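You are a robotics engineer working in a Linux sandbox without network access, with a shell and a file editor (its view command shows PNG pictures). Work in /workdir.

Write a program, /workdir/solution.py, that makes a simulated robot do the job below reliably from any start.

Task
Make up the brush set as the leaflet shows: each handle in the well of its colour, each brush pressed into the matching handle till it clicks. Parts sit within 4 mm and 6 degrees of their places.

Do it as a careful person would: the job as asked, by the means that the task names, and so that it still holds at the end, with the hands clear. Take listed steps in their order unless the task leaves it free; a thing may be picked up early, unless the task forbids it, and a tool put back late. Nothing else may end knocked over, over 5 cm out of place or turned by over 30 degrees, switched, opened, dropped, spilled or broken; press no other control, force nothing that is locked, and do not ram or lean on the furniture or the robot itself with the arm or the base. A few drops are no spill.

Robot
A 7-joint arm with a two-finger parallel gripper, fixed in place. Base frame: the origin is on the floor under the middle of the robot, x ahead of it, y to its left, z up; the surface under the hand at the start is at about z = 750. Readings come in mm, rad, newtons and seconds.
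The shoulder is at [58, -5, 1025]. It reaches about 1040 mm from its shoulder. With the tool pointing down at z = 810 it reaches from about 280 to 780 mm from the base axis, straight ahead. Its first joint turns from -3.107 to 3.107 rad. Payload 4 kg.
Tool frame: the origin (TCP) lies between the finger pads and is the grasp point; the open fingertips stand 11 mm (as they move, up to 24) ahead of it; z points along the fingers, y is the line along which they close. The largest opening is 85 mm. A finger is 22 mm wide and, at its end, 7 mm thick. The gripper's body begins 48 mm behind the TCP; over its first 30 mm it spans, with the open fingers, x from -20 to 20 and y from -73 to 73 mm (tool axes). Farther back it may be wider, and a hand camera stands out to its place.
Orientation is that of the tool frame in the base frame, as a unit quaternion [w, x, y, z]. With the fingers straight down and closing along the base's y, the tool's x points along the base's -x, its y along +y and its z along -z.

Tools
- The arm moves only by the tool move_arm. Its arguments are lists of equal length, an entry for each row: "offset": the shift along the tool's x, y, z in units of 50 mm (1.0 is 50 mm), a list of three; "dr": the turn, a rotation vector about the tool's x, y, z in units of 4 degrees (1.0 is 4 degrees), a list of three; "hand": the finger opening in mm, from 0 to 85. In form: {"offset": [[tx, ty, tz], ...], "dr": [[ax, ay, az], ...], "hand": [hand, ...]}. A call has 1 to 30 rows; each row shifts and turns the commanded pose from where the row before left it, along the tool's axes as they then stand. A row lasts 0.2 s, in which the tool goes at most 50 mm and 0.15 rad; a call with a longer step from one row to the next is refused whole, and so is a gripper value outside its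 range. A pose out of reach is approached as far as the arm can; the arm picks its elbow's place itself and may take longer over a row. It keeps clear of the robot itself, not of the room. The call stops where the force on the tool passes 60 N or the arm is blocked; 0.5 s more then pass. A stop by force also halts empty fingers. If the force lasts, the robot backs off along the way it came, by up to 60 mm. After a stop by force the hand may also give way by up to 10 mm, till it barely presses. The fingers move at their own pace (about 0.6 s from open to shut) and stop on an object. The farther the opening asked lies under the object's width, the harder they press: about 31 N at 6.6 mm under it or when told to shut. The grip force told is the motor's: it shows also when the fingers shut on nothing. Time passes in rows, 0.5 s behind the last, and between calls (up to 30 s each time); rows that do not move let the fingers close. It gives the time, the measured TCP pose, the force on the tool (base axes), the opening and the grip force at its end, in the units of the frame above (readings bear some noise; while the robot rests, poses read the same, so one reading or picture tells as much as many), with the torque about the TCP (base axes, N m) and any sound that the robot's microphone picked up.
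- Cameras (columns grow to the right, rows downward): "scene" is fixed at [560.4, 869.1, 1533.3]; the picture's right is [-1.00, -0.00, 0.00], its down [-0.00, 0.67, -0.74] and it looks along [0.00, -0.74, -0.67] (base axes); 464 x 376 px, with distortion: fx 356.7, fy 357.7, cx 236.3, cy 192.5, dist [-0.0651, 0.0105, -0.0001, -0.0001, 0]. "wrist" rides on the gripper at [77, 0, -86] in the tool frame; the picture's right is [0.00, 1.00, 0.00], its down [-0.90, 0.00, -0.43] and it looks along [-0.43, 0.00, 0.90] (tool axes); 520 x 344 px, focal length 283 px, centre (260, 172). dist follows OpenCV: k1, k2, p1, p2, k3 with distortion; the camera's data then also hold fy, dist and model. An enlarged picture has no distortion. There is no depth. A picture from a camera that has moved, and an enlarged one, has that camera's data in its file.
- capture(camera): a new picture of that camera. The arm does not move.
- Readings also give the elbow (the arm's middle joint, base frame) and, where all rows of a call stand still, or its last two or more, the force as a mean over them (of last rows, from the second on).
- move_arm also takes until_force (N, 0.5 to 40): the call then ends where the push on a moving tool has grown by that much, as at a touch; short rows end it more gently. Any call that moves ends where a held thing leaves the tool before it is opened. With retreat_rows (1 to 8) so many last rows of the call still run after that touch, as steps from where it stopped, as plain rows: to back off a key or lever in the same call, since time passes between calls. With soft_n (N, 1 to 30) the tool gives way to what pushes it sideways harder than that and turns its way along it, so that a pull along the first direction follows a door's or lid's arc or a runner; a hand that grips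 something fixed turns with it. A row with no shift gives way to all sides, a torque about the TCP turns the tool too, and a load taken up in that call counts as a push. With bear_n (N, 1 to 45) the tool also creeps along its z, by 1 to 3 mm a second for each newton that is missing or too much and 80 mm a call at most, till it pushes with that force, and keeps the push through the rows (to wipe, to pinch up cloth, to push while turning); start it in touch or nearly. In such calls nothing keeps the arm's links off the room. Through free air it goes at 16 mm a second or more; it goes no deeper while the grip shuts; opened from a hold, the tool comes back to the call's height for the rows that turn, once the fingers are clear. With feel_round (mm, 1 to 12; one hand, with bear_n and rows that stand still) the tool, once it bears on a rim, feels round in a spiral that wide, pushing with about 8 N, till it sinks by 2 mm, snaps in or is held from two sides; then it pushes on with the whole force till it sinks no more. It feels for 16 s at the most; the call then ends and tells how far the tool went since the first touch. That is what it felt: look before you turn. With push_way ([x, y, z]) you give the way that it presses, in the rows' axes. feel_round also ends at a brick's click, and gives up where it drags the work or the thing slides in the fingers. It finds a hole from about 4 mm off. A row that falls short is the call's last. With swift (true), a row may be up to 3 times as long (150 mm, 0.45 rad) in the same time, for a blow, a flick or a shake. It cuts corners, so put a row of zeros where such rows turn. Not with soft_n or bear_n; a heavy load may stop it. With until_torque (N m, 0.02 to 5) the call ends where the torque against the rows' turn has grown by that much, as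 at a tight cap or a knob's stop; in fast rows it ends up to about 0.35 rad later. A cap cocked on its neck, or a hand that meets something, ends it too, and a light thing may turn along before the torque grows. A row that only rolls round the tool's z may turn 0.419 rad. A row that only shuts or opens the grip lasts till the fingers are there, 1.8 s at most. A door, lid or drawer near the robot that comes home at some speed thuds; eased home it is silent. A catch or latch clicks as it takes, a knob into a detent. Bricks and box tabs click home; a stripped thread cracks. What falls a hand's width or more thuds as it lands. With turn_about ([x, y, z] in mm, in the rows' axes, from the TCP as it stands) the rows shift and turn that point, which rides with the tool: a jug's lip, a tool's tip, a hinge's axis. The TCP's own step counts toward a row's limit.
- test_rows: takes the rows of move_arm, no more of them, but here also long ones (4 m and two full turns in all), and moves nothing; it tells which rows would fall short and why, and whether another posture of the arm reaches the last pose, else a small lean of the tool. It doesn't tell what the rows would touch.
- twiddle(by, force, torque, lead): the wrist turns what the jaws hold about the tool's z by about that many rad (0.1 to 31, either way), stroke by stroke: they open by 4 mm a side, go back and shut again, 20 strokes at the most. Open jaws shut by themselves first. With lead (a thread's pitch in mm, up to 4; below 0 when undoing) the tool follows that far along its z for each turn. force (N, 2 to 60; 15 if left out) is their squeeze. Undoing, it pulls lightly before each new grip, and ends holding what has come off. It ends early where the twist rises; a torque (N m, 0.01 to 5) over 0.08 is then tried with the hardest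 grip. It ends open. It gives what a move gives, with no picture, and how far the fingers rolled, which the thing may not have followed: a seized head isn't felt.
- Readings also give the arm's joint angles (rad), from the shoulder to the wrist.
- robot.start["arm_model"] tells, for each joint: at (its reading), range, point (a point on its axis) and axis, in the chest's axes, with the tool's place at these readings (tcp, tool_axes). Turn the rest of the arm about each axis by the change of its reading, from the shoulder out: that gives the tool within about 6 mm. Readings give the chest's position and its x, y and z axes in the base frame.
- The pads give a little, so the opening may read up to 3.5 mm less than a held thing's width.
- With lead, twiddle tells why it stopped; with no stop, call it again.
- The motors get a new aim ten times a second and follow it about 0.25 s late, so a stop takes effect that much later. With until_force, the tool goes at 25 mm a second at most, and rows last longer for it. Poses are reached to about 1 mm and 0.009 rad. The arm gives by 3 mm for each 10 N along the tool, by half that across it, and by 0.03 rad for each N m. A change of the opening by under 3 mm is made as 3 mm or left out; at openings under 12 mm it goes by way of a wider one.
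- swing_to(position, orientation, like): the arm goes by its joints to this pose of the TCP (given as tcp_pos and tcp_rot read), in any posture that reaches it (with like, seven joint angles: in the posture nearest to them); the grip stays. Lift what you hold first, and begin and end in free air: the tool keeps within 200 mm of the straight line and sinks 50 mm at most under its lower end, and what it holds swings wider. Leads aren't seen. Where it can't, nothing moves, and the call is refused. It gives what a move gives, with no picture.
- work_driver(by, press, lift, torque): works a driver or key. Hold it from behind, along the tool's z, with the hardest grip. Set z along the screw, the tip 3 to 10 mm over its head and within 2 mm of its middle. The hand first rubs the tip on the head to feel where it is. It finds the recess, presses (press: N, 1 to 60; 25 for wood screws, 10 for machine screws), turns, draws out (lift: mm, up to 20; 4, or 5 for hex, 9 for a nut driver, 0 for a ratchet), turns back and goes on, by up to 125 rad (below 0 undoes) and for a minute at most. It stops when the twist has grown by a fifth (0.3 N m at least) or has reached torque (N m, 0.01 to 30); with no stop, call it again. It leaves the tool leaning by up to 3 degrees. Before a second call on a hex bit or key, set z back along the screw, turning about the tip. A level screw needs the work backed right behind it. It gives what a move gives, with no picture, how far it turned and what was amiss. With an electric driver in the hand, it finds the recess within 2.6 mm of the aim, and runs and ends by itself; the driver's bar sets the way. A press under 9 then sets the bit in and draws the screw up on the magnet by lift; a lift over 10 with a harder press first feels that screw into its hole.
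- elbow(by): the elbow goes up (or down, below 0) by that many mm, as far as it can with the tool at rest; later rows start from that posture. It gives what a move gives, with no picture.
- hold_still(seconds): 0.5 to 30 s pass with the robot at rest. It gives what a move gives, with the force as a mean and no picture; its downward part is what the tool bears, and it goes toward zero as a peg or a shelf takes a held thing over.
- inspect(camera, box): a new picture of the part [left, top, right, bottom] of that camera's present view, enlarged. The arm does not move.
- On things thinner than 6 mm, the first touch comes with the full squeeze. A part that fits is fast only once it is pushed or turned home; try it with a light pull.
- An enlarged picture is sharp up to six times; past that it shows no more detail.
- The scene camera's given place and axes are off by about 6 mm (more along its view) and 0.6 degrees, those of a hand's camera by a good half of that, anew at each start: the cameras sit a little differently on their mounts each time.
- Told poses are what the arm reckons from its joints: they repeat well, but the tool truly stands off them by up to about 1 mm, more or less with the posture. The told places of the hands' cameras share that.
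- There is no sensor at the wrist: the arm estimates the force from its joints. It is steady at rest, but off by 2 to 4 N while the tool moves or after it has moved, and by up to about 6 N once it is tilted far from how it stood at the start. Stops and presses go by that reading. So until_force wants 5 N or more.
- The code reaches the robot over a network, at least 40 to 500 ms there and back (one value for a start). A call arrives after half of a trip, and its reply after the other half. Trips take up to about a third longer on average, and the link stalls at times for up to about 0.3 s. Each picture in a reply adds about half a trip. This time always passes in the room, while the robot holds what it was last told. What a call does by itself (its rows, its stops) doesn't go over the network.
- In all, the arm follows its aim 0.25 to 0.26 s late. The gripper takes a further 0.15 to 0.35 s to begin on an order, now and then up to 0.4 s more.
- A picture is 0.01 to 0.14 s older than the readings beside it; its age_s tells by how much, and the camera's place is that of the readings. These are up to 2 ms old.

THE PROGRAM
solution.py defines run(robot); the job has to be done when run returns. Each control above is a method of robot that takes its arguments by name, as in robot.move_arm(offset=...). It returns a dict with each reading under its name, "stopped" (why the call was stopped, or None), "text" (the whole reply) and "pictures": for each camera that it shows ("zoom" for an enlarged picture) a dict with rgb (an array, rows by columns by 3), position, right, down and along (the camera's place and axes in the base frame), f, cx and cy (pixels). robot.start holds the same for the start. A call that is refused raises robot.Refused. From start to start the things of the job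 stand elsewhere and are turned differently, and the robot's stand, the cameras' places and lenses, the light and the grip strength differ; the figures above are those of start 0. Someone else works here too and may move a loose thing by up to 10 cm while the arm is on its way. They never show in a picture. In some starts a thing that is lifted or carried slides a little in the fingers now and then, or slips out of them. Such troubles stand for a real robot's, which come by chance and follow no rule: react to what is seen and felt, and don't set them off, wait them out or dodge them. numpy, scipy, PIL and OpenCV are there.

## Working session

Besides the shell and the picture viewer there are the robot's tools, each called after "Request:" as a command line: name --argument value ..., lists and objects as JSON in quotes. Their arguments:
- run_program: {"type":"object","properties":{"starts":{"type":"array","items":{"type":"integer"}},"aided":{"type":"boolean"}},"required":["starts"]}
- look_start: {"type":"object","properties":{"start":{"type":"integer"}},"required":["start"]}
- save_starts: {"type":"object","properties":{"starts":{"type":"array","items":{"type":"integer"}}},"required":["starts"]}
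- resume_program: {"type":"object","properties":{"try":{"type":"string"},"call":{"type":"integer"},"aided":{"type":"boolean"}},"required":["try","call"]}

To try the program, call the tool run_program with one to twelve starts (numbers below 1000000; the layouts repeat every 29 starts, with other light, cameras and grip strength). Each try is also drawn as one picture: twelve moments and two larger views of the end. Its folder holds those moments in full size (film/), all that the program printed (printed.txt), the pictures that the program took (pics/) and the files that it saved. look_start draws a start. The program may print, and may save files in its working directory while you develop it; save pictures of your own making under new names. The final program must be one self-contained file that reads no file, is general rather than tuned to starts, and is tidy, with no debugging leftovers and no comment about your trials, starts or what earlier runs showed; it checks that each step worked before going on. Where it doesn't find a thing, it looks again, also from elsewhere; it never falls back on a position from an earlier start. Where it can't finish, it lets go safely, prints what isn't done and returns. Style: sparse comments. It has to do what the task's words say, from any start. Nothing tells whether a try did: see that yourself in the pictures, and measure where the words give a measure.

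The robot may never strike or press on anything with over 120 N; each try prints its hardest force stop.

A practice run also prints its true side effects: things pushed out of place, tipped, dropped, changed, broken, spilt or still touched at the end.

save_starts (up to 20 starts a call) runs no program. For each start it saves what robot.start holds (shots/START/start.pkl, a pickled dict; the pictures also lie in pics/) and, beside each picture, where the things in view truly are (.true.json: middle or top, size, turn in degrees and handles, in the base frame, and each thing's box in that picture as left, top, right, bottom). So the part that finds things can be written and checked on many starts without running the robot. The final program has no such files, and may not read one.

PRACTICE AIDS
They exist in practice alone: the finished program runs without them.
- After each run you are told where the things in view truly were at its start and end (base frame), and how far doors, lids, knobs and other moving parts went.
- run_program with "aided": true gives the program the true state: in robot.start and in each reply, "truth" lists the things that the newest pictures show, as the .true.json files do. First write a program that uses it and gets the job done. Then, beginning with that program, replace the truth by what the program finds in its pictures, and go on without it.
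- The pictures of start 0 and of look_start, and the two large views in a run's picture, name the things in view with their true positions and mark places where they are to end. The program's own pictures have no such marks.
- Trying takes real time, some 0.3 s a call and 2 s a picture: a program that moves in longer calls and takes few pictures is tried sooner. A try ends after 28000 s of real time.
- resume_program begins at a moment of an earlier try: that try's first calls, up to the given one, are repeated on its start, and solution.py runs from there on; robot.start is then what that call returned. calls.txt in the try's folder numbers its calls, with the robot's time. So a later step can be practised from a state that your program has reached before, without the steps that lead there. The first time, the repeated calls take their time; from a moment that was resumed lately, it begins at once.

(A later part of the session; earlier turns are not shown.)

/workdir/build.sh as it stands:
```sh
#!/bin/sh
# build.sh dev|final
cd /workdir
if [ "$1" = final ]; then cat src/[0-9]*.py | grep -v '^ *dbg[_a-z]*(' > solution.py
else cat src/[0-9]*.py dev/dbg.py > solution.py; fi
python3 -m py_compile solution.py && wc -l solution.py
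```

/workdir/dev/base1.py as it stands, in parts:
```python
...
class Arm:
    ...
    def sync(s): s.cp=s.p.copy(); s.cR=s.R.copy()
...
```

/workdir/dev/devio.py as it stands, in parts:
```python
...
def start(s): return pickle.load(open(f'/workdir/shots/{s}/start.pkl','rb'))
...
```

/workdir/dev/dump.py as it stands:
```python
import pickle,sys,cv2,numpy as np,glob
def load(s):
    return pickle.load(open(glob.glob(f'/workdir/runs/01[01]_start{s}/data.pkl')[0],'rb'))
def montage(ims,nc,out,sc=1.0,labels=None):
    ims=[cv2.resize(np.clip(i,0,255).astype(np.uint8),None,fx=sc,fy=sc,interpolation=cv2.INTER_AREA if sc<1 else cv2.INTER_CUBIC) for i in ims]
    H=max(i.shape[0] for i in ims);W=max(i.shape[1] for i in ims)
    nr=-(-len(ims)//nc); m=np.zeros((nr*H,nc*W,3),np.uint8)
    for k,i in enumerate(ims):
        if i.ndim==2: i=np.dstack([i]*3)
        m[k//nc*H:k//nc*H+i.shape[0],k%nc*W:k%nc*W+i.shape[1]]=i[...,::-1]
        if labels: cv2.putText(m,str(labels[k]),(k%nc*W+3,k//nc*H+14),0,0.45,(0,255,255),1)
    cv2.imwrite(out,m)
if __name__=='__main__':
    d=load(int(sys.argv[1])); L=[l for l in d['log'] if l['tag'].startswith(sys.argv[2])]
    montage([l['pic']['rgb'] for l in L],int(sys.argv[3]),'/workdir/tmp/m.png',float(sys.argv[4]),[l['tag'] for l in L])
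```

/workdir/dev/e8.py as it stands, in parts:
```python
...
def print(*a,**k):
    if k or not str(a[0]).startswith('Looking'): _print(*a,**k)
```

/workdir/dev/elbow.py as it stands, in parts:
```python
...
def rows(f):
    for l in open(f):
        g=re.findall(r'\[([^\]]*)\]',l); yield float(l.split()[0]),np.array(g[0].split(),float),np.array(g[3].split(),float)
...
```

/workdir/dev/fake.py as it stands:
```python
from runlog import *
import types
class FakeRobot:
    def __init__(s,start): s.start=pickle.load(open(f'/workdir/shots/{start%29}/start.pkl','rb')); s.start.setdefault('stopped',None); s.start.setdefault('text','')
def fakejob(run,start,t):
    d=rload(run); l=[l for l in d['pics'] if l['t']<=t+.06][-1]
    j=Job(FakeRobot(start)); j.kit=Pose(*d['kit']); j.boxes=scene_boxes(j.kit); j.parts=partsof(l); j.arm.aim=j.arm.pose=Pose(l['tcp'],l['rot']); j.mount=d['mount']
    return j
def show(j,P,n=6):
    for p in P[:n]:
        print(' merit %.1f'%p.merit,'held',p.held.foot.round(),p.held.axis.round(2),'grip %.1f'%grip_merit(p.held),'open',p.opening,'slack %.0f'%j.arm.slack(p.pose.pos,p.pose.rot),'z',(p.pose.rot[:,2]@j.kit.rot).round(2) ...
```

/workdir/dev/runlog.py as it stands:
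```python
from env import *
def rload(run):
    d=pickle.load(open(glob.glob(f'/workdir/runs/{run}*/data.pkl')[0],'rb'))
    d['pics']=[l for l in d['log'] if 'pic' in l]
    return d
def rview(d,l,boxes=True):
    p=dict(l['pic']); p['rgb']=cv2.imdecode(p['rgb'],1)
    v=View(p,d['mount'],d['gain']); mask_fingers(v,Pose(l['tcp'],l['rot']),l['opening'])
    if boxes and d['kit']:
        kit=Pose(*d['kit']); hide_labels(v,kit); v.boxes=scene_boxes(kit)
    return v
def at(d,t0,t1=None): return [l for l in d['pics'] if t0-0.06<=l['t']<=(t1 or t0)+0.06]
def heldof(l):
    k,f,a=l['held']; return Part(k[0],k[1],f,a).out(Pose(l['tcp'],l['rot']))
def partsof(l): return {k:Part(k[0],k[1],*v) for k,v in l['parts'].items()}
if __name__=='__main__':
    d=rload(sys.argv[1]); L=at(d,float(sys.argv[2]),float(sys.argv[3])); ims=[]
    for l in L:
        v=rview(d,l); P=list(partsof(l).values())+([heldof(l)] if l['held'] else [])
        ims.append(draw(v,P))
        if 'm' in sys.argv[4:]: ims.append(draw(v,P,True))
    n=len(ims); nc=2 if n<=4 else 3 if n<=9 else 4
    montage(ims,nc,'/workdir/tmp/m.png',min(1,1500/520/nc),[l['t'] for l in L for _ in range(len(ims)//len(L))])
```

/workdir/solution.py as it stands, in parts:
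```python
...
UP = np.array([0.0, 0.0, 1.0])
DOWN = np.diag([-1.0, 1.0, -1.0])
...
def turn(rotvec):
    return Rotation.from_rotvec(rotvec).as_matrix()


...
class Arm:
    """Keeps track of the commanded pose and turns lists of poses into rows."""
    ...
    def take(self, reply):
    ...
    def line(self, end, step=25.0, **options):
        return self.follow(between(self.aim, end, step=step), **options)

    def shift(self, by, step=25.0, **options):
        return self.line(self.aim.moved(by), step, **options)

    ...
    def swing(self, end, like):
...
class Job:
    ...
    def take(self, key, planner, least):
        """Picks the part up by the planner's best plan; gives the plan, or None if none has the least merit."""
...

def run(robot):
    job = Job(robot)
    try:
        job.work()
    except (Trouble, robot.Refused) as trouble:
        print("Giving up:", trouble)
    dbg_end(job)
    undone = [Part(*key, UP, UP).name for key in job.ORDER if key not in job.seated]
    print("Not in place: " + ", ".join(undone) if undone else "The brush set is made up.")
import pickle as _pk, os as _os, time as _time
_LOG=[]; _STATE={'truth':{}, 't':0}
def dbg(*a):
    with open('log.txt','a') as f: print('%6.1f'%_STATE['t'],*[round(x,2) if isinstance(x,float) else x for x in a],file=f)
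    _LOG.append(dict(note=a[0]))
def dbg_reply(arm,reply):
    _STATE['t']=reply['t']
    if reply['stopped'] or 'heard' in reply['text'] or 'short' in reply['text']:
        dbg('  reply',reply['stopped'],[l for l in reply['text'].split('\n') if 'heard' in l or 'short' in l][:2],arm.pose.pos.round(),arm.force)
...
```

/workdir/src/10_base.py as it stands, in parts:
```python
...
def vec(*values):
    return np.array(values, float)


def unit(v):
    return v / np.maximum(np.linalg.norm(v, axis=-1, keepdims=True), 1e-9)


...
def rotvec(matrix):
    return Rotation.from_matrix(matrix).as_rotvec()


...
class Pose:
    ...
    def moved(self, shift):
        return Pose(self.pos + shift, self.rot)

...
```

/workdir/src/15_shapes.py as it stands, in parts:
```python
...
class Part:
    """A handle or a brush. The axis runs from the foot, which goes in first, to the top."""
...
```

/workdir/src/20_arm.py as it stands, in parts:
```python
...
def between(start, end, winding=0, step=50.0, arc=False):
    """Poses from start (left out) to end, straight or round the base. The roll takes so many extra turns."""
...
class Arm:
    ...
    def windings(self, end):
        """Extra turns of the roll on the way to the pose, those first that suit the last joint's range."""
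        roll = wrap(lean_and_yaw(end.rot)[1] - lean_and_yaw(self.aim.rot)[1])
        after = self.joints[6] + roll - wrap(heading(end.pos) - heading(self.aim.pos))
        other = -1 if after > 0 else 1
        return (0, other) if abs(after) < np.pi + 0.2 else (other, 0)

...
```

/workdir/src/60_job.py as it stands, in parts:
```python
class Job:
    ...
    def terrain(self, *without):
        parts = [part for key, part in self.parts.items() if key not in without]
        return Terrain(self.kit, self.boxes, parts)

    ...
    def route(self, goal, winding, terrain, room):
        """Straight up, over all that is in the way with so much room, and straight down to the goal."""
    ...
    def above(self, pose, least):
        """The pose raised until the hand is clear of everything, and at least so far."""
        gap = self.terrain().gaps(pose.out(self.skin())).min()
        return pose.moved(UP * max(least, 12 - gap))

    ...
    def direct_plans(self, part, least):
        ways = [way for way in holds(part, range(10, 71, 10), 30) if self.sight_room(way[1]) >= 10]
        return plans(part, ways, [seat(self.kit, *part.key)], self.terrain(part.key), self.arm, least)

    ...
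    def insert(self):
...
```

```bash
cd /workdir && sed -n 1,14p runs/016_start8/calls.txt | cut -c1-330; awk '$1>670 && $1<696' runs/016_start8/sync.txt | cut -c1-150; wc runs/016_start8/calls.txt
```

```text
1 0.3 s capture
2 20.4 s swing_to
3 20.8 s test_rows
4 26.1 s move_arm
5 26.6 s capture
6 27.2 s test_rows
7 30.8 s move_arm
8 31.2 s capture
9 31.9 s test_rows
10 35.0 s move_arm
11 35.4 s capture
12 36.1 s test_rows
13 38.9 s move_arm
14 39.4 s capture
 671.6 [433. -29. 782.] [ 0.5  3.8 -1.1] [-0.006  0.001  0.   ] [-0.52  0.69 -0.68  2.44  2.09  0.53 -2.16] 
 673.8 [433. -29. 782.] [ 0.7  3.6 -0.9] [-0.006 -0.001  0.001] [-0.52  0.69 -0.68  2.44  2.09  0.53 -2.16] 
 675.5 [433. -29. 802.] [ 0.2  3.7 -0.7] [-0.006 -0.001  0.001] [-0.52  0.6  -0.66  2.43  1.97  0.44 -2.06] 
 683.3 [658. -14. 917.] [ 0.5  3.9 -0.8] [0.002 0.    0.001] [-0.98  1.67 -1.93  1.45  1.12  1.18  2.83] 
 685.2 [732.  -4. 950.] [-54.9  -3.6 -24.4] [ 0.07   0.718 -0.407] [-0.77  1.91 -2.44  1.36  1.47  1.54  3.06] 
 687.0 [732.  -4. 930.] [-67.5   0.2 -19.5] [ 0.071  0.719 -0.408] [-0.79  1.95 -2.42  1.43  1.48  1.52  3.04] 
 691.9 [732.  -3. 919.] [-74.1   2.2 -16.8] [ 0.073  0.715 -0.405] [-0.8   1.98 -2.41  1.46  1.49  1.51  3.04] 
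 693.1 [776. -16. 904.] [-114.2    8.6  -12. ] [ 0.071  0.717 -0.406] [-0.71  2.05 -2.62  1.45  1.62  1.66  3.06] 
 694.6 [776. -16. 896.] [-118.7   10.2  -10.2] [ 0.071  0.715 -0.407] [-0.76  2.05 -2.52  1.47  1.57  1.59  3.06] 
  944  3776 20053 runs/016_start8/calls.txt
```

```bash
cd /workdir && cat > tmp/t38.py <<'E'
import sys; sys.path.insert(0,'/workdir/dev')
from env import *
from elbow import rows
class K:
    def __init__(s,st):
        m=st['arm_model']; ch=np.array(st['chest position']); s.P=np.array(m['point'])+ch; s.A=unit(np.array(m['axis'])); s.at=np.array(m['at']); s.lim=np.array(m['range']).T
        s.tool=Pose(np.array(m['tcp'])+ch,Rotation.from_matrix(np.array(m['tool_axes']).T).as_matrix())
    def chain(s,q):
        f=Pose(np.zeros(3),np.eye(3)); P=[];A=[]
        for p,a,r in zip(s.P,s.A,Rotation.from_rotvec(s.A*(q-s.at)[:,None]).as_matrix()):
            P.append(f.out(p)); A.append(f.rot@a); f=Pose(f.out(p-r@p),f.rot@r)
        return np.array(P),np.array(A),Pose(f.out(s.tool.pos),f.rot@s.tool.rot)
    def sim(s,q,poses,w=np.ones(7),pull=0,lam=0.003,clamp=True):
        q=q.copy(); low=1e9
        for pose in poses:
            for _ in range(3):
                P,A,t=s.chain(q); J=np.vstack([np.cross(A,t.pos-P).T/500,A.T]); e=np.append((pose.pos-t.pos)/500,rotvec(pose.rot@t.rot.T))
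                W=w.copy()
                for k in range(2):
                    d=W*(J.T@np.linalg.solve((J*W)@J.T+lam*np.eye(6),e))
                    out=(q+d<s.lim[0])|(q+d>s.lim[1])
                    if not clamp or not out.any(): break
                    W=W*~out
                q=q+d
                if clamp: q=np.clip(q,*s.lim)
            low=min(low,P[3,2])
        return q,low,np.linalg.norm(e)
def data():
    for f in sorted(glob.glob('/workdir/runs/01[678]*/sync.txt')):
        s=int(f.split('start')[1].split('/')[0]); k=K(pickle.load(open(f'/workdir/shots/{s%29}/start.pkl','rb'))); R=list(rows(f))
        for (t0,p0,q0),(t1,p1,q1) in zip(R,R[1:]):
            if abs(q1-q0).max()>1.0: yield f.split('/')[-2],t1,k,q0,q1
if __name__=='__main__':
    D=list(data()); print(len(D)); out=[]
    rng=np.random.default_rng(0)
    sel=[d for d in D if rng.random()<0.15 or d[2].chain(d[4])[0][3,2]<1020]
    for run,t,k,q0,q1 in sel:
        a,b=k.chain(q0)[2],k.chain(q1)[2]
        r=[(abs((x:=k.sim(q0,between(a,b,w,40.,arc=True)))[0]-q1).max(),w,x) for w in (0,1,-1)]
        e,w,x=min(r,key=lambda z:z[0]); ez=k.chain(q1)[0][3,2]; pz=k.chain(x[0])[0][3,2]; out.append((e,ez,pz))
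        if min(ez,pz)<1000: print(run,t,w,'err %.2f'%e,'elbow',k.chain(q0)[0][3,2].round(),'->',ez.round(),'pred',pz.round(),q1.round(1),x[0].round(1))
    o=np.array(out); print(len(o),np.percentile(o[:,0],[25,50,75,90]),np.percentile(abs(o[:,1]-o[:,2]),[50,75,90,97]))
E
time python3 tmp/t38.py
```

```text
1329
016_start8 683.3 1 err 2.20 elbow 1374.0 -> 989.0 pred 1241.0 [-1.   1.7 -1.9  1.4  1.1  1.2  2.8] [-0.9  1.  -0.9  1.5  2.9 -0.8  0.6]
018_start34 1294.2 0 err 0.01 elbow 1235.0 -> 997.0 pred 999.0 [-1.3  1.6 -1.9  2.1  2.2  1.   2.4] [-1.3  1.6 -1.9  2.1  2.2  1.   2.4]
018_start34 1316.6 0 err 0.25 elbow 964.0 -> 964.0 pred 887.0 [-0.8  1.7 -1.9  2.2  2.1  1.7 -0.3] [-0.7  1.9 -2.1  2.2  2.2  1.9 -0.2]
018_start45 1804.4 0 err 1.81 elbow 1434.0 -> 804.0 pred 1288.0 [ 1.   2.1  3.   2.5  2.1 -2.   3. ] [ 1.6  0.9  1.4  2.5  3.1 -0.2  1.3]
018_start45 1876.6 0 err 1.79 elbow 1416.0 -> 823.0 pred 1297.0 [ 1.   2.1  3.   2.5  2.1 -2.   3. ] [ 1.7  0.9  1.4  2.5  3.  -0.2  1.4]
203 [0.00550256 0.01273614 0.03542456 0.11582546] [ 0.86249333  2.90613894 13.40193746 56.84800971]
real	0m32.010s
user	0m31.188s
sys	0m0.175s
```

```bash
cd /workdir && cat > tmp/t39.py <<'E'
import sys; sys.path.insert(0,'/workdir/tmp')
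from t38 import *
D=list(data())
sel=[]
for run,t,k,q0,q1 in D:
    if abs(q1-q0).max()<1.5 and k.chain(q1)[0][3,2]>1000: continue
    a,b=k.chain(q0)[2],k.chain(q1)[2]
    r=[(abs(k.sim(q0,between(a,b,w,40.,arc=True))[0]-q1).max(),w) for w in (0,int(np.sign(q1[6]-q0[6])))]
    e,w=min(r)
    if e>0.15: sel.append((run,t,k,q0,q1,a,b,w,e))
print(len(sel),len(D))
pickle.dump([(x[0],x[1]) for x in sel],open('tmp/sel.pkl','wb'))
for run,t,k,q0,q1,a,b,w,e in sel:
    if e<0.6: continue
    s=''
    for lam in (1e-4,.003,.02,.05):
        r=[(abs((x:=k.sim(q0,between(a,b,w,40.,arc=True),lam=lam))[0]-q1).max(),w,x[1]) for w in (0,int(np.sign(q1[6]-q0[6])))]
        s+=' | %.2f %d %.0f'%min(r)
    print(run,t,q0.round(1),q1.round(1),k.chain(q1)[0][3,2].round(),s)
E
time python3 tmp/t39.py | cut -c1-220 | head -60
```

```text
67 1329
016_start10 1104.6 [-0.2  1.1  0.1  1.  -1.   1.2 -1.2] [-0.3  1.  -0.7  2.3 -0.4 -1.   0.6] 1259.0  | 2.50 0 1238 | 2.49 0 1238 | 2.49 0 1236 | 2.46 0 1233
016_start10 1239.3 [-0.2  1.   0.   1.1 -1.   1.1 -1.2] [-0.3  1.  -0.7  2.3 -0.4 -1.1  0.6] 1252.0  | 2.56 0 1256 | 2.57 0 1256 | 0.18 0 1208 | 0.15 0 1220
016_start10 1510.2 [-0.3  1.1 -0.   1.1 -1.1  1.1 -1. ] [-0.4  1.  -0.8  2.2 -0.4 -0.9  0.8] 1245.0  | 2.42 0 1245 | 2.41 0 1245 | 2.42 0 1244 | 0.16 0 1207
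016_start24 546.3 [-0.4  0.8 -0.   1.5 -1.5  1.1 -0.8] [ 0.6  0.5  0.4  2.1 -1.   0.   0.7] 1393.0  | 0.21 0 1319 | 0.64 0 1319 | 0.42 0 1319 | 0.37 0 1319
016_start4 17.5 [-0.4  0.3 -0.8  1.5  0.2  1.4  1.9] [ 0.6  0.5  0.5  1.8 -0.   0.3 -0.1] 1401.0  | 0.66 0 1406 | 0.65 0 1406 | 0.64 0 1406 | 0.62 0 1406
016_start5 715.7 [-0.5  1.2  0.8  2.   1.  -1.6 -0.6] [-0.5  0.9 -0.7  1.   0.1  1.2 -2. ] 1289.0  | 3.00 -1 1158 | 1.22 0 1207 | 0.67 0 1207 | 0.67 0 1206
016_start8 189.5 [-0.2  0.6 -0.8  2.3  1.7  0.7  1. ] [ 0.2  0.8  0.3  1.2  2.3 -1.   1.5] 1301.0  | 2.73 1 777 | 2.60 0 834 | 2.32 0 1064 | 2.27 0 1083
016_start8 661.3 [ 0.2  0.3  0.2  2.4  3.1 -0.   3. ] [-0.2  0.4 -0.2  2.4  1.7  0.2  0.5] 1416.0  | 0.01 -1 1416 | 0.60 -1 1417 | 0.61 -1 1417 | 0.60 -1 1417
016_start8 683.3 [-0.5  0.6 -0.7  2.4  2.   0.4 -2.1] [-1.   1.7 -1.9  1.4  1.1  1.2  2.8] 989.0  | 2.13 1 1253 | 2.20 1 1241 | 2.31 1 1224 | 2.31 1 1224
016_start8 1271.1 [ 0.1  0.9 -0.9  0.7  0.   2.   0.2] [-0.   1.   0.9  2.4 -1.7  1.7  3.1] 1255.0  | 2.02 0 1184 | 2.02 0 1184 | 2.02 0 1185 | 2.02 0 1189
017_start57 23.9 [-0.3  0.3 -0.8  1.5  0.2  1.4  2. ] [ 0.6  0.5  0.4  1.8 -0.1  0.3 -0. ] 1401.0  | 0.61 0 1405 | 0.60 0 1405 | 0.59 0 1405 | 0.57 0 1405
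017_start8 191.6 [-0.2  0.6 -0.8  2.3  1.7  0.7  1. ] [ 0.1  0.9  0.3  1.1  2.3 -1.1  1.5] 1288.0  | 2.76 0 1113 | 2.36 0 1003 | 2.35 0 1062 | 2.34 0 1071
018_start31 266.7 [-0.7  1.6 -1.4  1.8  2.7  0.5  2. ] [ 0.4  0.7  0.3  1.6  2.3 -0.6  1.2] 1354.0  | 1.63 0 1092 | 1.69 0 1092 | 1.69 0 1089 | 1.62 0 1084
018_start31 2976.1 [ 0.4  0.7  0.7  2.2  1.4 -0.7 -1. ] [-0.8  1.2 -0.9  1.  -0.3  1.1 -1.5] 1201.0  | 3.04 -1 887 | 1.68 0 778 | 1.76 0 1249 | 1.87 0 1280
018_start33 3311.5 [ 0.3  1.1  1.3  0.8  1.9 -1.4 -0. ] [ 0.   0.6 -0.1  1.2  0.1  1.3  2.9] 1372.0  | 2.97 0 1220 | 2.97 0 1220 | 2.97 0 1220 | 2.98 0 1219
018_start33 3418.6 [-0.4  1.  -0.9  0.8  0.8  1.2  2.4] [ 0.4  0.9  0.4  1.3 -0.3  1.3  0.2] 1284.0  | 0.78 0 1243 | 0.78 0 1243 | 0.78 0 1242 | 0.78 0 1241
018_start34 1487.5 [-0.4  0.9 -1.   2.2  1.9  0.7 -1.7] [-0.5  1.  -0.7  1.3  2.6 -0.8  1.1] 1273.0  | 2.27 1 850 | 2.44 1 926 | 2.21 1 958 | 0.09 1 1265
018_start34 1870.6 [ 0.4  0.7  0.7  2.2  1.1 -0.4 -1.1] [-0.8  1.1 -0.8  1.  -0.4  1.1 -1.4] 1212.0  | 3.32 -1 782 | 2.65 -1 782 | 1.88 0 1233 | 1.83 0 1276
018_start36 2527.9 [ 0.9  0.6  0.5  2.4  1.  -0.2 -1. ] [-0.9  1.2 -1.1  1.2 -0.2  1.  -1.3] 1194.0  | 3.01 -1 802 | 2.71 0 1302 | 2.31 0 1297 | 2.39 0 1292
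018_start37 1628.6 [ 1.1  0.5  1.5  1.5  2.7 -1.6 -0.5] [ 0.1  0.2 -0.   1.5  0.   1.4  2.1] 1435.0  | 3.00 0 1394 | 3.00 0 1394 | 3.00 0 1394 | 3.00 0 1394
018_start37 1960.4 [-0.3  1.1 -1.1  0.9  1.1  1.2  2.6] [ 1.   1.2  0.2  0.8 -0.1  1.9  0.1] 1156.0  | 0.83 0 1128 | 0.83 0 1128 | 0.83 0 1128 | 0.83 0 1127
018_start38 1053.9 [ 0.4  0.7  0.4  2.   1.2 -0.2 -1.4] [-0.2  0.7 -0.2  2.   2.9  0.7  0.2] 1345.0  | 2.25 0 1073 | 2.25 0 1074 | 2.25 0 1080 | 2.25 0 1092
018_start38 1899.5 [ 1.1  0.6  1.6  1.6  2.6 -1.6 -0.4] [ 0.2  0.2  0.   1.5 -0.   1.4  2.2] 1437.0  | 3.01 0 1380 | 3.01 0 1380 | 3.01 0 1380 | 3.01 0 1380
018_start45 1804.4 [ 0.7  0.2  1.4  2.   2.9 -1.1  0.7] [ 1.   2.1  3.   2.5  2.1 -2.   3. ] 804.0  | 1.81 0 1280 | 1.81 0 1288 | 1.81 0 1288 | 1.81 0 1288
018_start45 1876.6 [ 0.7  0.4  1.6  2.   2.8 -1.2  0.9] [ 1.   2.1  3.   2.5  2.1 -2.   3. ] 823.0  | 1.79 0 1296 | 1.79 0 1297 | 1.79 0 1297 | 1.79 0 1299
real	0m56.071s
user	0m55.633s
sys	0m0.205s
```

```bash
cd /workdir && cat > tmp/t40.py <<'E'
import sys; sys.path.insert(0,'/workdir/tmp')
from t38 import *
from fake import fakejob,show
j=fakejob('018_start45',45,1784)
kit=j.kit
for n,(c,f,a) in {'p':(5,[-372,-228,19],[0.6,0.8,0]),'g':(3,[-244,-166,37],[-0.6,0.77,-0.22]),'b':(4,[-262,-159,27],[1,-0.1,0])}.items():
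    j.parts[True,c]=Part(True,c,kit.out(f),kit.rot@unit(vec(*a)))
k=K(j.robot.start); q0=vec(0.69,0.22,1.41,1.98,2.9,-1.13,0.68); j.arm.joints=q0
P=j.direct_plans(j.parts[True,3],1); show(j,P,3)
over=j.above(P[0].pose,70)
sides=[j.above(over.moved(s*P[0].pose.rot[:,1]),0) for s in(-70,70)]
print([s.pos.round() for s in sides], j.arm.windings(sides[0]))
goal=min(sides,key=lambda s:np.linalg.norm(s.pos-[363,15,843]))
for w in j.arm.windings(goal):
  path=j.route(goal,w,j.terrain(),12)
  for lam in (1e-4,.003,.03):
    q=q0; tr=[]
    for p in path: q,low,e=k.sim(q,[p],lam=lam); tr.append(int(k.chain(q)[0][3,2]))
    print(w,lam,tr,q.round(1),round(e,3))
E
python3 tmp/t40.py
```

```text
 merit 3.9 held [64.  0. 96.] [-0.64  0.   -0.77] grip 5.0 open 40.0 slack 395 z [ 0.55 -0.7  -0.46] y [-0.79 -0.61 -0.  ]
 merit 3.8 held [64.  0. 97.] [-0.64  0.   -0.77] grip 4.6 open 40.0 slack 395 z [ 0.55 -0.7  -0.46] y [-0.79 -0.61 -0.  ]
 merit 3.5 held [64.  0. 93.] [-0.64  0.   -0.77] grip 5.5 open 40.0 slack 395 z [ 0.55 -0.7  -0.46] y [-0.79 -0.61 -0.  ]
[array([471.,  96., 844.]), array([361.,  10., 844.])] (0, -1)
0 0.0001 [1434, 1434, 1440, 1439, 1440, 1438, 1436, 1433, 1430, 1426, 1420, 1413, 1405, 1394, 1376, 1349, 1318, 1287, 1261, 1238, 1215, 1189, 1161, 1130, 1130, 1124] [ 1.8  1.3  1.2  2.5  2.8 -0.2  1.7] 0.0
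0 0.003 [1434, 1434, 1440, 1440, 1439, 1437, 1434, 1432, 1429, 1426, 1420, 1413, 1405, 1394, 1379, 1362, 1341, 1317, 1291, 1263, 1235, 1206, 1177, 1148, 1148, 1142] [ 1.8  1.3  1.1  2.5  3.  -0.2  1.4] 0.0
0 0.03 [1434, 1434, 1438, 1442, 1441, 1440, 1437, 1434, 1430, 1425, 1420, 1413, 1404, 1393, 1379, 1361, 1341, 1317, 1291, 1263, 1234, 1205, 1176, 1148, 1148, 1142] [ 1.8  1.3  1.1  2.5  3.  -0.2  1.4] 0.0
-1 0.0001 [1434, 1434, 1435, 1435, 1432, 1427, 1420, 1412, 1402, 1392, 1380, 1367, 1353, 1337, 1321, 1302, 1282, 1261, 1238, 1063, 930, 941, 842, 813, 843, 883, 777, 777, 814, 814, 814, 814, 814, 814, 814, 814] [ 0.9  2.1  3.1  2.5  2.  -2.  -2.6] 0.256
-1 0.003 [1434, 1434, 1435, 1434, 1431, 1426, 1418, 1410, 1400, 1389, 1377, 1364, 1349, 1334, 1317, 1298, 1278, 1256, 1233, 1202, 1164, 1119, 1068, 1011, 950, 889, 833, 788, 775, 774, 774, 773, 774, 774, 774, 774] [ 1.5  2.2  2.5  2.5  1.9 -1.5 -3. ] 0.157
-1 0.03 [1434, 1434, 1433, 1432, 1429, 1423, 1416, 1407, 1396, 1385, 1373, 1359, 1344, 1328, 1311, 1292, 1272, 1250, 1227, 1200, 1172, 1141, 1109, 1076, 1042, 1008, 974, 941, 909, 879, 850, 821, 785, 786, 786, 786] [ 1.5  2.2  2.5  2.5  1.9 -1.6 -3.1] 0.126
```

```bash
cd /workdir && awk '$2>1790 && $2<1807' runs/018_start45/calls.txt; echo; awk '$2>674 && $2<686' runs/016_start8/calls.txt
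```

```text
1013 1795.1 s move_arm
1014 1796.4 s test_rows
1015 1804.4 s move_arm
1016 1805.5 s move_arm
1017 1806.9 s move_arm

400 675.5 s move_arm
401 676.0 s test_rows
402 683.3 s move_arm
403 685.2 s move_arm
```

```bash
cd /workdir && cat >> tmp/t40.py <<'E'
path=j.route(goal,0,j.terrain(),12)
q1=vec(-0.52,0.6,-0.66,2.43,1.97,0.44,-2.06); q2=vec(-0.98,1.67,-1.93,1.45,1.12,1.18,2.83)
a,b=k.chain(q1)[2].moved(110*UP),k.chain(q2)[2].moved(60*UP)
enc=lambda P:[[*p.pos.round(1).tolist(),*rotvec(p.rot).round(4).tolist()] for p in P]
C=[(q0.tolist(),enc([j.arm.aim]+path)),(q1.tolist(),enc([a]+between(a,b,1,40.,arc=True)))]
open('dev/e9.py','w').write('CASES='+repr(C)+'''
def run(robot):
    arm=Arm(robot)
    def note(tag,r):
        dbg(tag,arm.pose.pos.round(),arm.joints.round(2),np.round(r['elbow']),arm.stopped)
    for n in (1,4):
      for q,P in CASES:
        P=[Pose(vec(*p[:3]),turn(p[3:])) for p in P]
        arm.swing(Pose(vec(420,0,1120),DOWN),[0,.2,0,1.5,0,1.4,3.])
        dbg('swing',arm.swing(P[0].moved(100*UP),q)); arm.line(P[0]); P=P[1:]
        dbg(robot.test_rows(**arm.rows(P[:30]))['text'])
        for i in range(0,len(P),n):
            r=robot.move_arm(**arm.rows(P[i:i+n])); arm.take(r); arm.aim=P[i:i+n][-1]; note(i,r)
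            if r['elbow'][2]<960 or arm.stopped: break
        r=robot.elbow(by=300); arm.take(r); note('elbow',r); dbg(r['text'][:200]); arm.aim=arm.pose
        arm.shift(150*UP)
''')
E
python3 tmp/t40.py >/dev/null; ./build.sh dev; cat dev/e9.py >> solution.py
```

```text
1471 solution.py
```

Request:
run_program --starts '[45]' --aided true

```text
start 45: the program ran to its end; ended at 202 s after 78 calls; force stops 0; side effects: none; picture: runs/019_start45/film.png
truly, at the start (base frame, mm): red brush handle middle [626.0, 471.0, 785.0], turned -20.0 degrees; orange brush handle middle [758.0, 389.0, 797.0], turned -105.0 degrees; yellow brush handle middle [487.0, 440.0, 797.0], turned 80.0 degrees; green brush handle middle [491.0, 131.0, 797.0], turned 98.0 degrees; blue brush handle middle [645.0, 232.0, 797.0], turned 135.0 degrees; purple brush handle middle [546.0, 125.0, 797.0], turned 122.0 degrees; red tube brush middle [665.0, -88.0, 824.0], turned 0.0 degrees; orange tube brush middle [535.0, -152.0, 824.0], turned 0.0 degrees; yellow tube brush middle [600.0, -88.0, 824.0], turned 0.0 degrees; green tube brush middle [665.0, -152.0, 824.0], turned 0.0 degrees; blue tube brush middle [534.0, -14.0, 776.0], turned 76.0 degrees; purple tube brush middle [396.0, -53.0, 767.0], turned 141.0 degrees; brush set kit board middle [635.0, 130.0, 764.0], turned -90.0 degrees
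truly, at the end (base frame, mm): red brush handle middle [626.0, 471.0, 785.0], turned -20.0 degrees; orange brush handle middle [758.0, 389.0, 797.0], turned -105.0 degrees; yellow brush handle middle [487.0, 440.0, 797.0], turned 80.0 degrees; green brush handle middle [491.0, 131.0, 797.0], turned 98.0 degrees; blue brush handle middle [645.0, 232.0, 797.0], turned 135.0 degrees; purple brush handle middle [546.0, 125.0, 797.0], turned 122.0 degrees; red tube brush middle [665.0, -88.0, 824.0], turned 0.0 degrees; orange tube brush middle [535.0, -152.0, 824.0], turned 0.0 degrees; yellow tube brush middle [600.0, -88.0, 824.0], turned 0.0 degrees; green tube brush middle [665.0, -152.0, 824.0], turned 0.0 degrees; blue tube brush middle [534.0, -14.0, 776.0], turned 76.0 degrees; purple tube brush middle [396.0, -53.0, 767.0], turned 141.0 degrees; white brush stand middle [730.0, 130.0, 778.0], turned -90.0 degrees; brush set kit board middle [635.0, 130.0, 764.0], turned -90.0 degrees
```

```bash
cd /workdir && cut -c1-150 runs/019_start45/log.txt | sed 's/  */ /g' | grep -v "^\(tcp\|contact\|torque\|open\|finger\|t:\)" | head -100
```

```text
 29.7 swing True
 31.4 would fall short: row 15, 17, 18 (row 15: joint 4 at its end (1 is at the shoulder); short by 5.0 mm and 0.052 rad; another posture of the arm 
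 32.8 0 [ 340. -151. 990.] [ 0.74 0.35 1.59 1.98 2.76 -1.19 0.86] [ 179. 92. 1418.] 
 33.9 1 [ 340. -151. 990.] [ 0.74 0.35 1.59 1.98 2.76 -1.19 0.86] [ 179. 92. 1418.] 
 35.0 2 [ 343. -144. 989.] [ 0.88 0.31 1.66 2.02 2.8 -1.12 0.89] [ 156. 97. 1423.] 
 36.1 3 [ 345. -138. 983.] [ 0.98 0.34 1.76 2.08 2.77 -1.06 1.01] [ 151. 114. 1420.] 
 37.2 4 [ 347. -130. 976.] [ 1.11 0.34 1.83 2.13 2.78 -0.98 1.07] [ 137. 124. 1420.] 
 38.2 5 [ 349. -123. 969.] [ 1.18 0.38 1.88 2.18 2.73 -0.92 1.2 ] [ 135. 145. 1413.] 
 39.3 6 [ 352. -115. 964.] [ 1.28 0.39 1.92 2.23 2.73 -0.84 1.26] [ 122. 154. 1412.] 
 40.4 7 [ 353. -108. 957.] [ 1.35 0.4 1.93 2.28 2.74 -0.76 1.32] [ 112. 164. 1409.] 
 41.5 8 [ 355. -101. 950.] [ 1.41 0.43 1.95 2.33 2.71 -0.69 1.41] [ 103. 176. 1405.] 
 42.5 9 [356. -93. 944.] [ 1.47 0.45 1.94 2.38 2.72 -0.6 1.46] [ 93. 184. 1402.] 
 43.6 10 [358. -86. 937.] [ 1.5 0.48 1.91 2.42 2.68 -0.53 1.54] [ 88. 198. 1395.] 
 44.7 11 [359. -79. 930.] [ 1.53 0.51 1.86 2.46 2.69 -0.45 1.57] [ 82. 208. 1390.] 
 45.8 12 [360. -71. 924.] [ 1.56 0.53 1.8 2.49 2.69 -0.38 1.6 ] [ 77. 219. 1384.] 
 46.9 13 [360. -63. 917.] [ 1.57 0.57 1.74 2.53 2.69 -0.3 1.62] [ 72. 234. 1375.] 
 52.6 14 [362. -56. 910.] [ 0.77 1.8 2.92 2.53 2.11 -2.05 2.99] [367. 272. 928.] 
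 53.8 elbow [362. -56. 910.] [ 0.77 1.79 2.92 2.53 2.11 -2.05 3. ] [367. 272. 930.] out of reach
 53.8 t: 53.8
joint angles: [0.768, 1.794,
 84.0 swing True
 85.7 every row is in reach
 87.2 0 [441. -25. 913.] [ 0.52 0.17 0.68 2.3 -0.37 0.36 0.42] [ 128. 32. 1439.] 
 88.3 1 [449. -24. 915.] [ 0.36 0.18 0.52 2.26 -0.39 0.38 0.57] [ 134. 21. 1439.] 
 89.4 2 [457. -24. 917.] [ 0.2 0.18 0.39 2.24 -0.44 0.41 0.75] [ 138. 10. 1438.] 
 90.5 3 [465. -23. 920.] [ 0.12 0.2 0.33 2.21 -0.5 0.44 0.94] [ 144. 5. 1437.] 
 91.6 4 [473. -24. 922.] [ 0.05 0.21 0.28 2.17 -0.54 0.48 1.12] [ 1.500e+02 -1.000e+00 1.436e+03] 
 92.8 5 [480. -23. 925.] [-0.01 0.22 0.24 2.15 -0.58 0.51 1.28] [ 156. -7. 1435.] 
 93.8 6 [489. -23. 927.] [-0.07 0.24 0.19 2.12 -0.6 0.54 1.44] [ 162. -13. 1433.] 
 94.8 7 [496. -23. 930.] [-0.13 0.26 0.16 2.09 -0.64 0.57 1.58] [ 168. -19. 1431.] 
 95.9 8 [504. -22. 932.] [-0.18 0.28 0.12 2.05 -0.65 0.61 1.73] [ 174. -26. 1429.] 
 96.9 9 [513. -21. 935.] [-0.23 0.3 0.08 2.03 -0.68 0.63 1.88] [ 179. -34. 1427.] 
 98.0 10 [520. -21. 937.] [-0.28 0.32 0.04 2. -0.7 0.67 2.03] [ 187. -42. 1424.] 
 99.0 11 [528. -21. 939.] [-0.33 0.34 0. 1.97 -0.72 0.69 2.16] [ 192. -51. 1421.] 
 100.1 12 [536. -20. 942.] [-0.36 0.36 -0.03 1.93 -0.72 0.72 2.28] [ 198. -58. 1418.] 
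 101.2 13 [545. -20. 945.] [-0.4 0.39 -0.07 1.9 -0.73 0.75 2.4 ] [ 205. -67. 1414.] 
 102.3 14 [553. -20. 946.] [-0.42 0.41 -0.07 1.87 -0.75 0.78 2.55] [ 212. -73. 1410.] 
 103.5 15 [561. -19. 949.] [-0.46 0.44 -0.1 1.84 -0.76 0.81 2.67] [ 218. -83. 1406.] 
 104.5 16 [568. -18. 951.] [-0.49 0.46 -0.14 1.8 -0.76 0.84 2.78] [ 223. -93. 1401.] 
 105.5 17 [576. -18. 954.] [-0.52 0.49 -0.17 1.77 -0.76 0.85 2.9 ] [ 228. -102. 1397.] 
 106.8 18 [584. -17. 956.] [-0.55 0.52 -0.21 1.73 -0.76 0.88 3.01] [ 234. -113. 1391.] 
 107.9 19 [592. -17. 959.] [-0.68 0.57 -0.39 1.7 -0.66 0.85 3.06] [ 231. -145. 1381.] 
 108.9 20 [600. -16. 962.] [-0.8 0.64 -0.6 1.66 -0.52 0.82 3.06] [ 228. -184. 1364.] 
 110.0 21 [608. -15. 963.] [-0.9 0.72 -0.78 1.62 -0.35 0.79 3.05] [ 226. -220. 1343.] 
 111.2 22 [616. -14. 966.] [-0.96 0.81 -0.92 1.58 -0.22 0.79 3.06] [ 227. -250. 1319.] 
 112.3 23 [625. -13. 968.] [-1. 0.9 -1.05 1.54 -0.06 0.8 3.06] [ 230. -277. 1292.] 
 113.3 24 [632. -13. 970.] [-1.02 0.99 -1.17 1.51 0.08 0.82 3.07] [ 234. -302. 1260.] 
 114.4 25 [640. -11. 974.] [-1.04 1.09 -1.31 1.48 0.26 0.85 3.06] [ 239. -325. 1224.] 
 115.5 26 [648. -10. 976.] [-1.04 1.2 -1.44 1.44 0.43 0.9 3.06] [ 248. -342. 1182.] 
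 116.5 27 [656. -10. 978.] [-1.03 1.32 -1.6 1.4 0.62 0.99 3.05] [ 260. -354. 1134.] 
 117.8 elbow [656. -9. 978.] [-1.03 1.32 -1.6 1.4 0.62 0.99 3.06] [ 260. -354. 1134.] out of reach
 117.8 t: 117.8
joint angles: [-1.026, 1.32
 146.0 swing True
 147.7 would fall short: row 15, 17, 18 (row 15: joint 4 at its end (1 is at the shoulder); short by 5.0 mm and 0.052 rad; another posture of the arm 
 149.8 0 [ 345. -137. 983.] [ 0.99 0.34 1.76 2.08 2.77 -1.06 1.01] [ 151. 115. 1419.] 
 151.4 4 [ 353. -107. 956.] [ 1.36 0.4 1.94 2.28 2.74 -0.75 1.32] [ 110. 162. 1410.] 
 153.1 8 [359. -78. 930.] [ 1.54 0.5 1.86 2.46 2.7 -0.45 1.56] [ 81. 208. 1390.] 
 155.1 reply None ['out of reach, approached as far as the arm can: row 3 (row 3: joint 4 at its end (1 is at the shoulder); short by 5.0 mm and 0.0
 155.1 12 [362. -60. 914.] [ 1.55 0.73 1.81 2.53 2.33 -0.4 2.05] [ 79. 284. 1335.] out of reach
 157.7 elbow [362. -60. 914.] [ 1.58 0.53 1.65 2.53 2.96 -0.26 1.36] [ 71. 220. 1384.] out of reach
 157.7 t: 157.7
joint angles: [1.578, 0.534, 
 185.2 swing True
 187.0 every row is in reach
 189.0 0 [465. -24. 920.] [ 0.14 0.2 0.35 2.21 -0.48 0.44 0.93] [ 144. 6. 1437.] 
 190.6 4 [497. -22. 930.] [-0.11 0.26 0.17 2.09 -0.63 0.57 1.58] [ 168. -17. 1431.] 
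 192.3 8 [529. -21. 939.] [-0.31 0.34 0.02 1.96 -0.72 0.7 2.16] [ 193. -48. 1421.] 
 193.9 12 [560. -19. 949.] [-0.47 0.44 -0.12 1.83 -0.74 0.81 2.66] [ 217. -86. 1406.] 
 195.6 16 [593. -16. 959.] [-0.67 0.57 -0.39 1.7 -0.66 0.85 3.05] [ 232. -144. 1381.] 
 197.4 20 [624. -14. 968.] [-1. 0.9 -1.05 1.54 -0.06 0.8 3.06] [ 230. -278. 1292.] 
 199.0 24 [656. -10. 978.] [-1.03 1.33 -1.6 1.4 0.62 0.99 3.06] [ 260. -354. 1133.] 
 200.2 elbow [656. -10. 978.] [-1.03 1.32 -1.6 1.4 0.62 0.99 3.06] [ 259. -354. 1134.] out of reach
 200.2 t: 200.2
joint angles: [-1.03, 1.323
```

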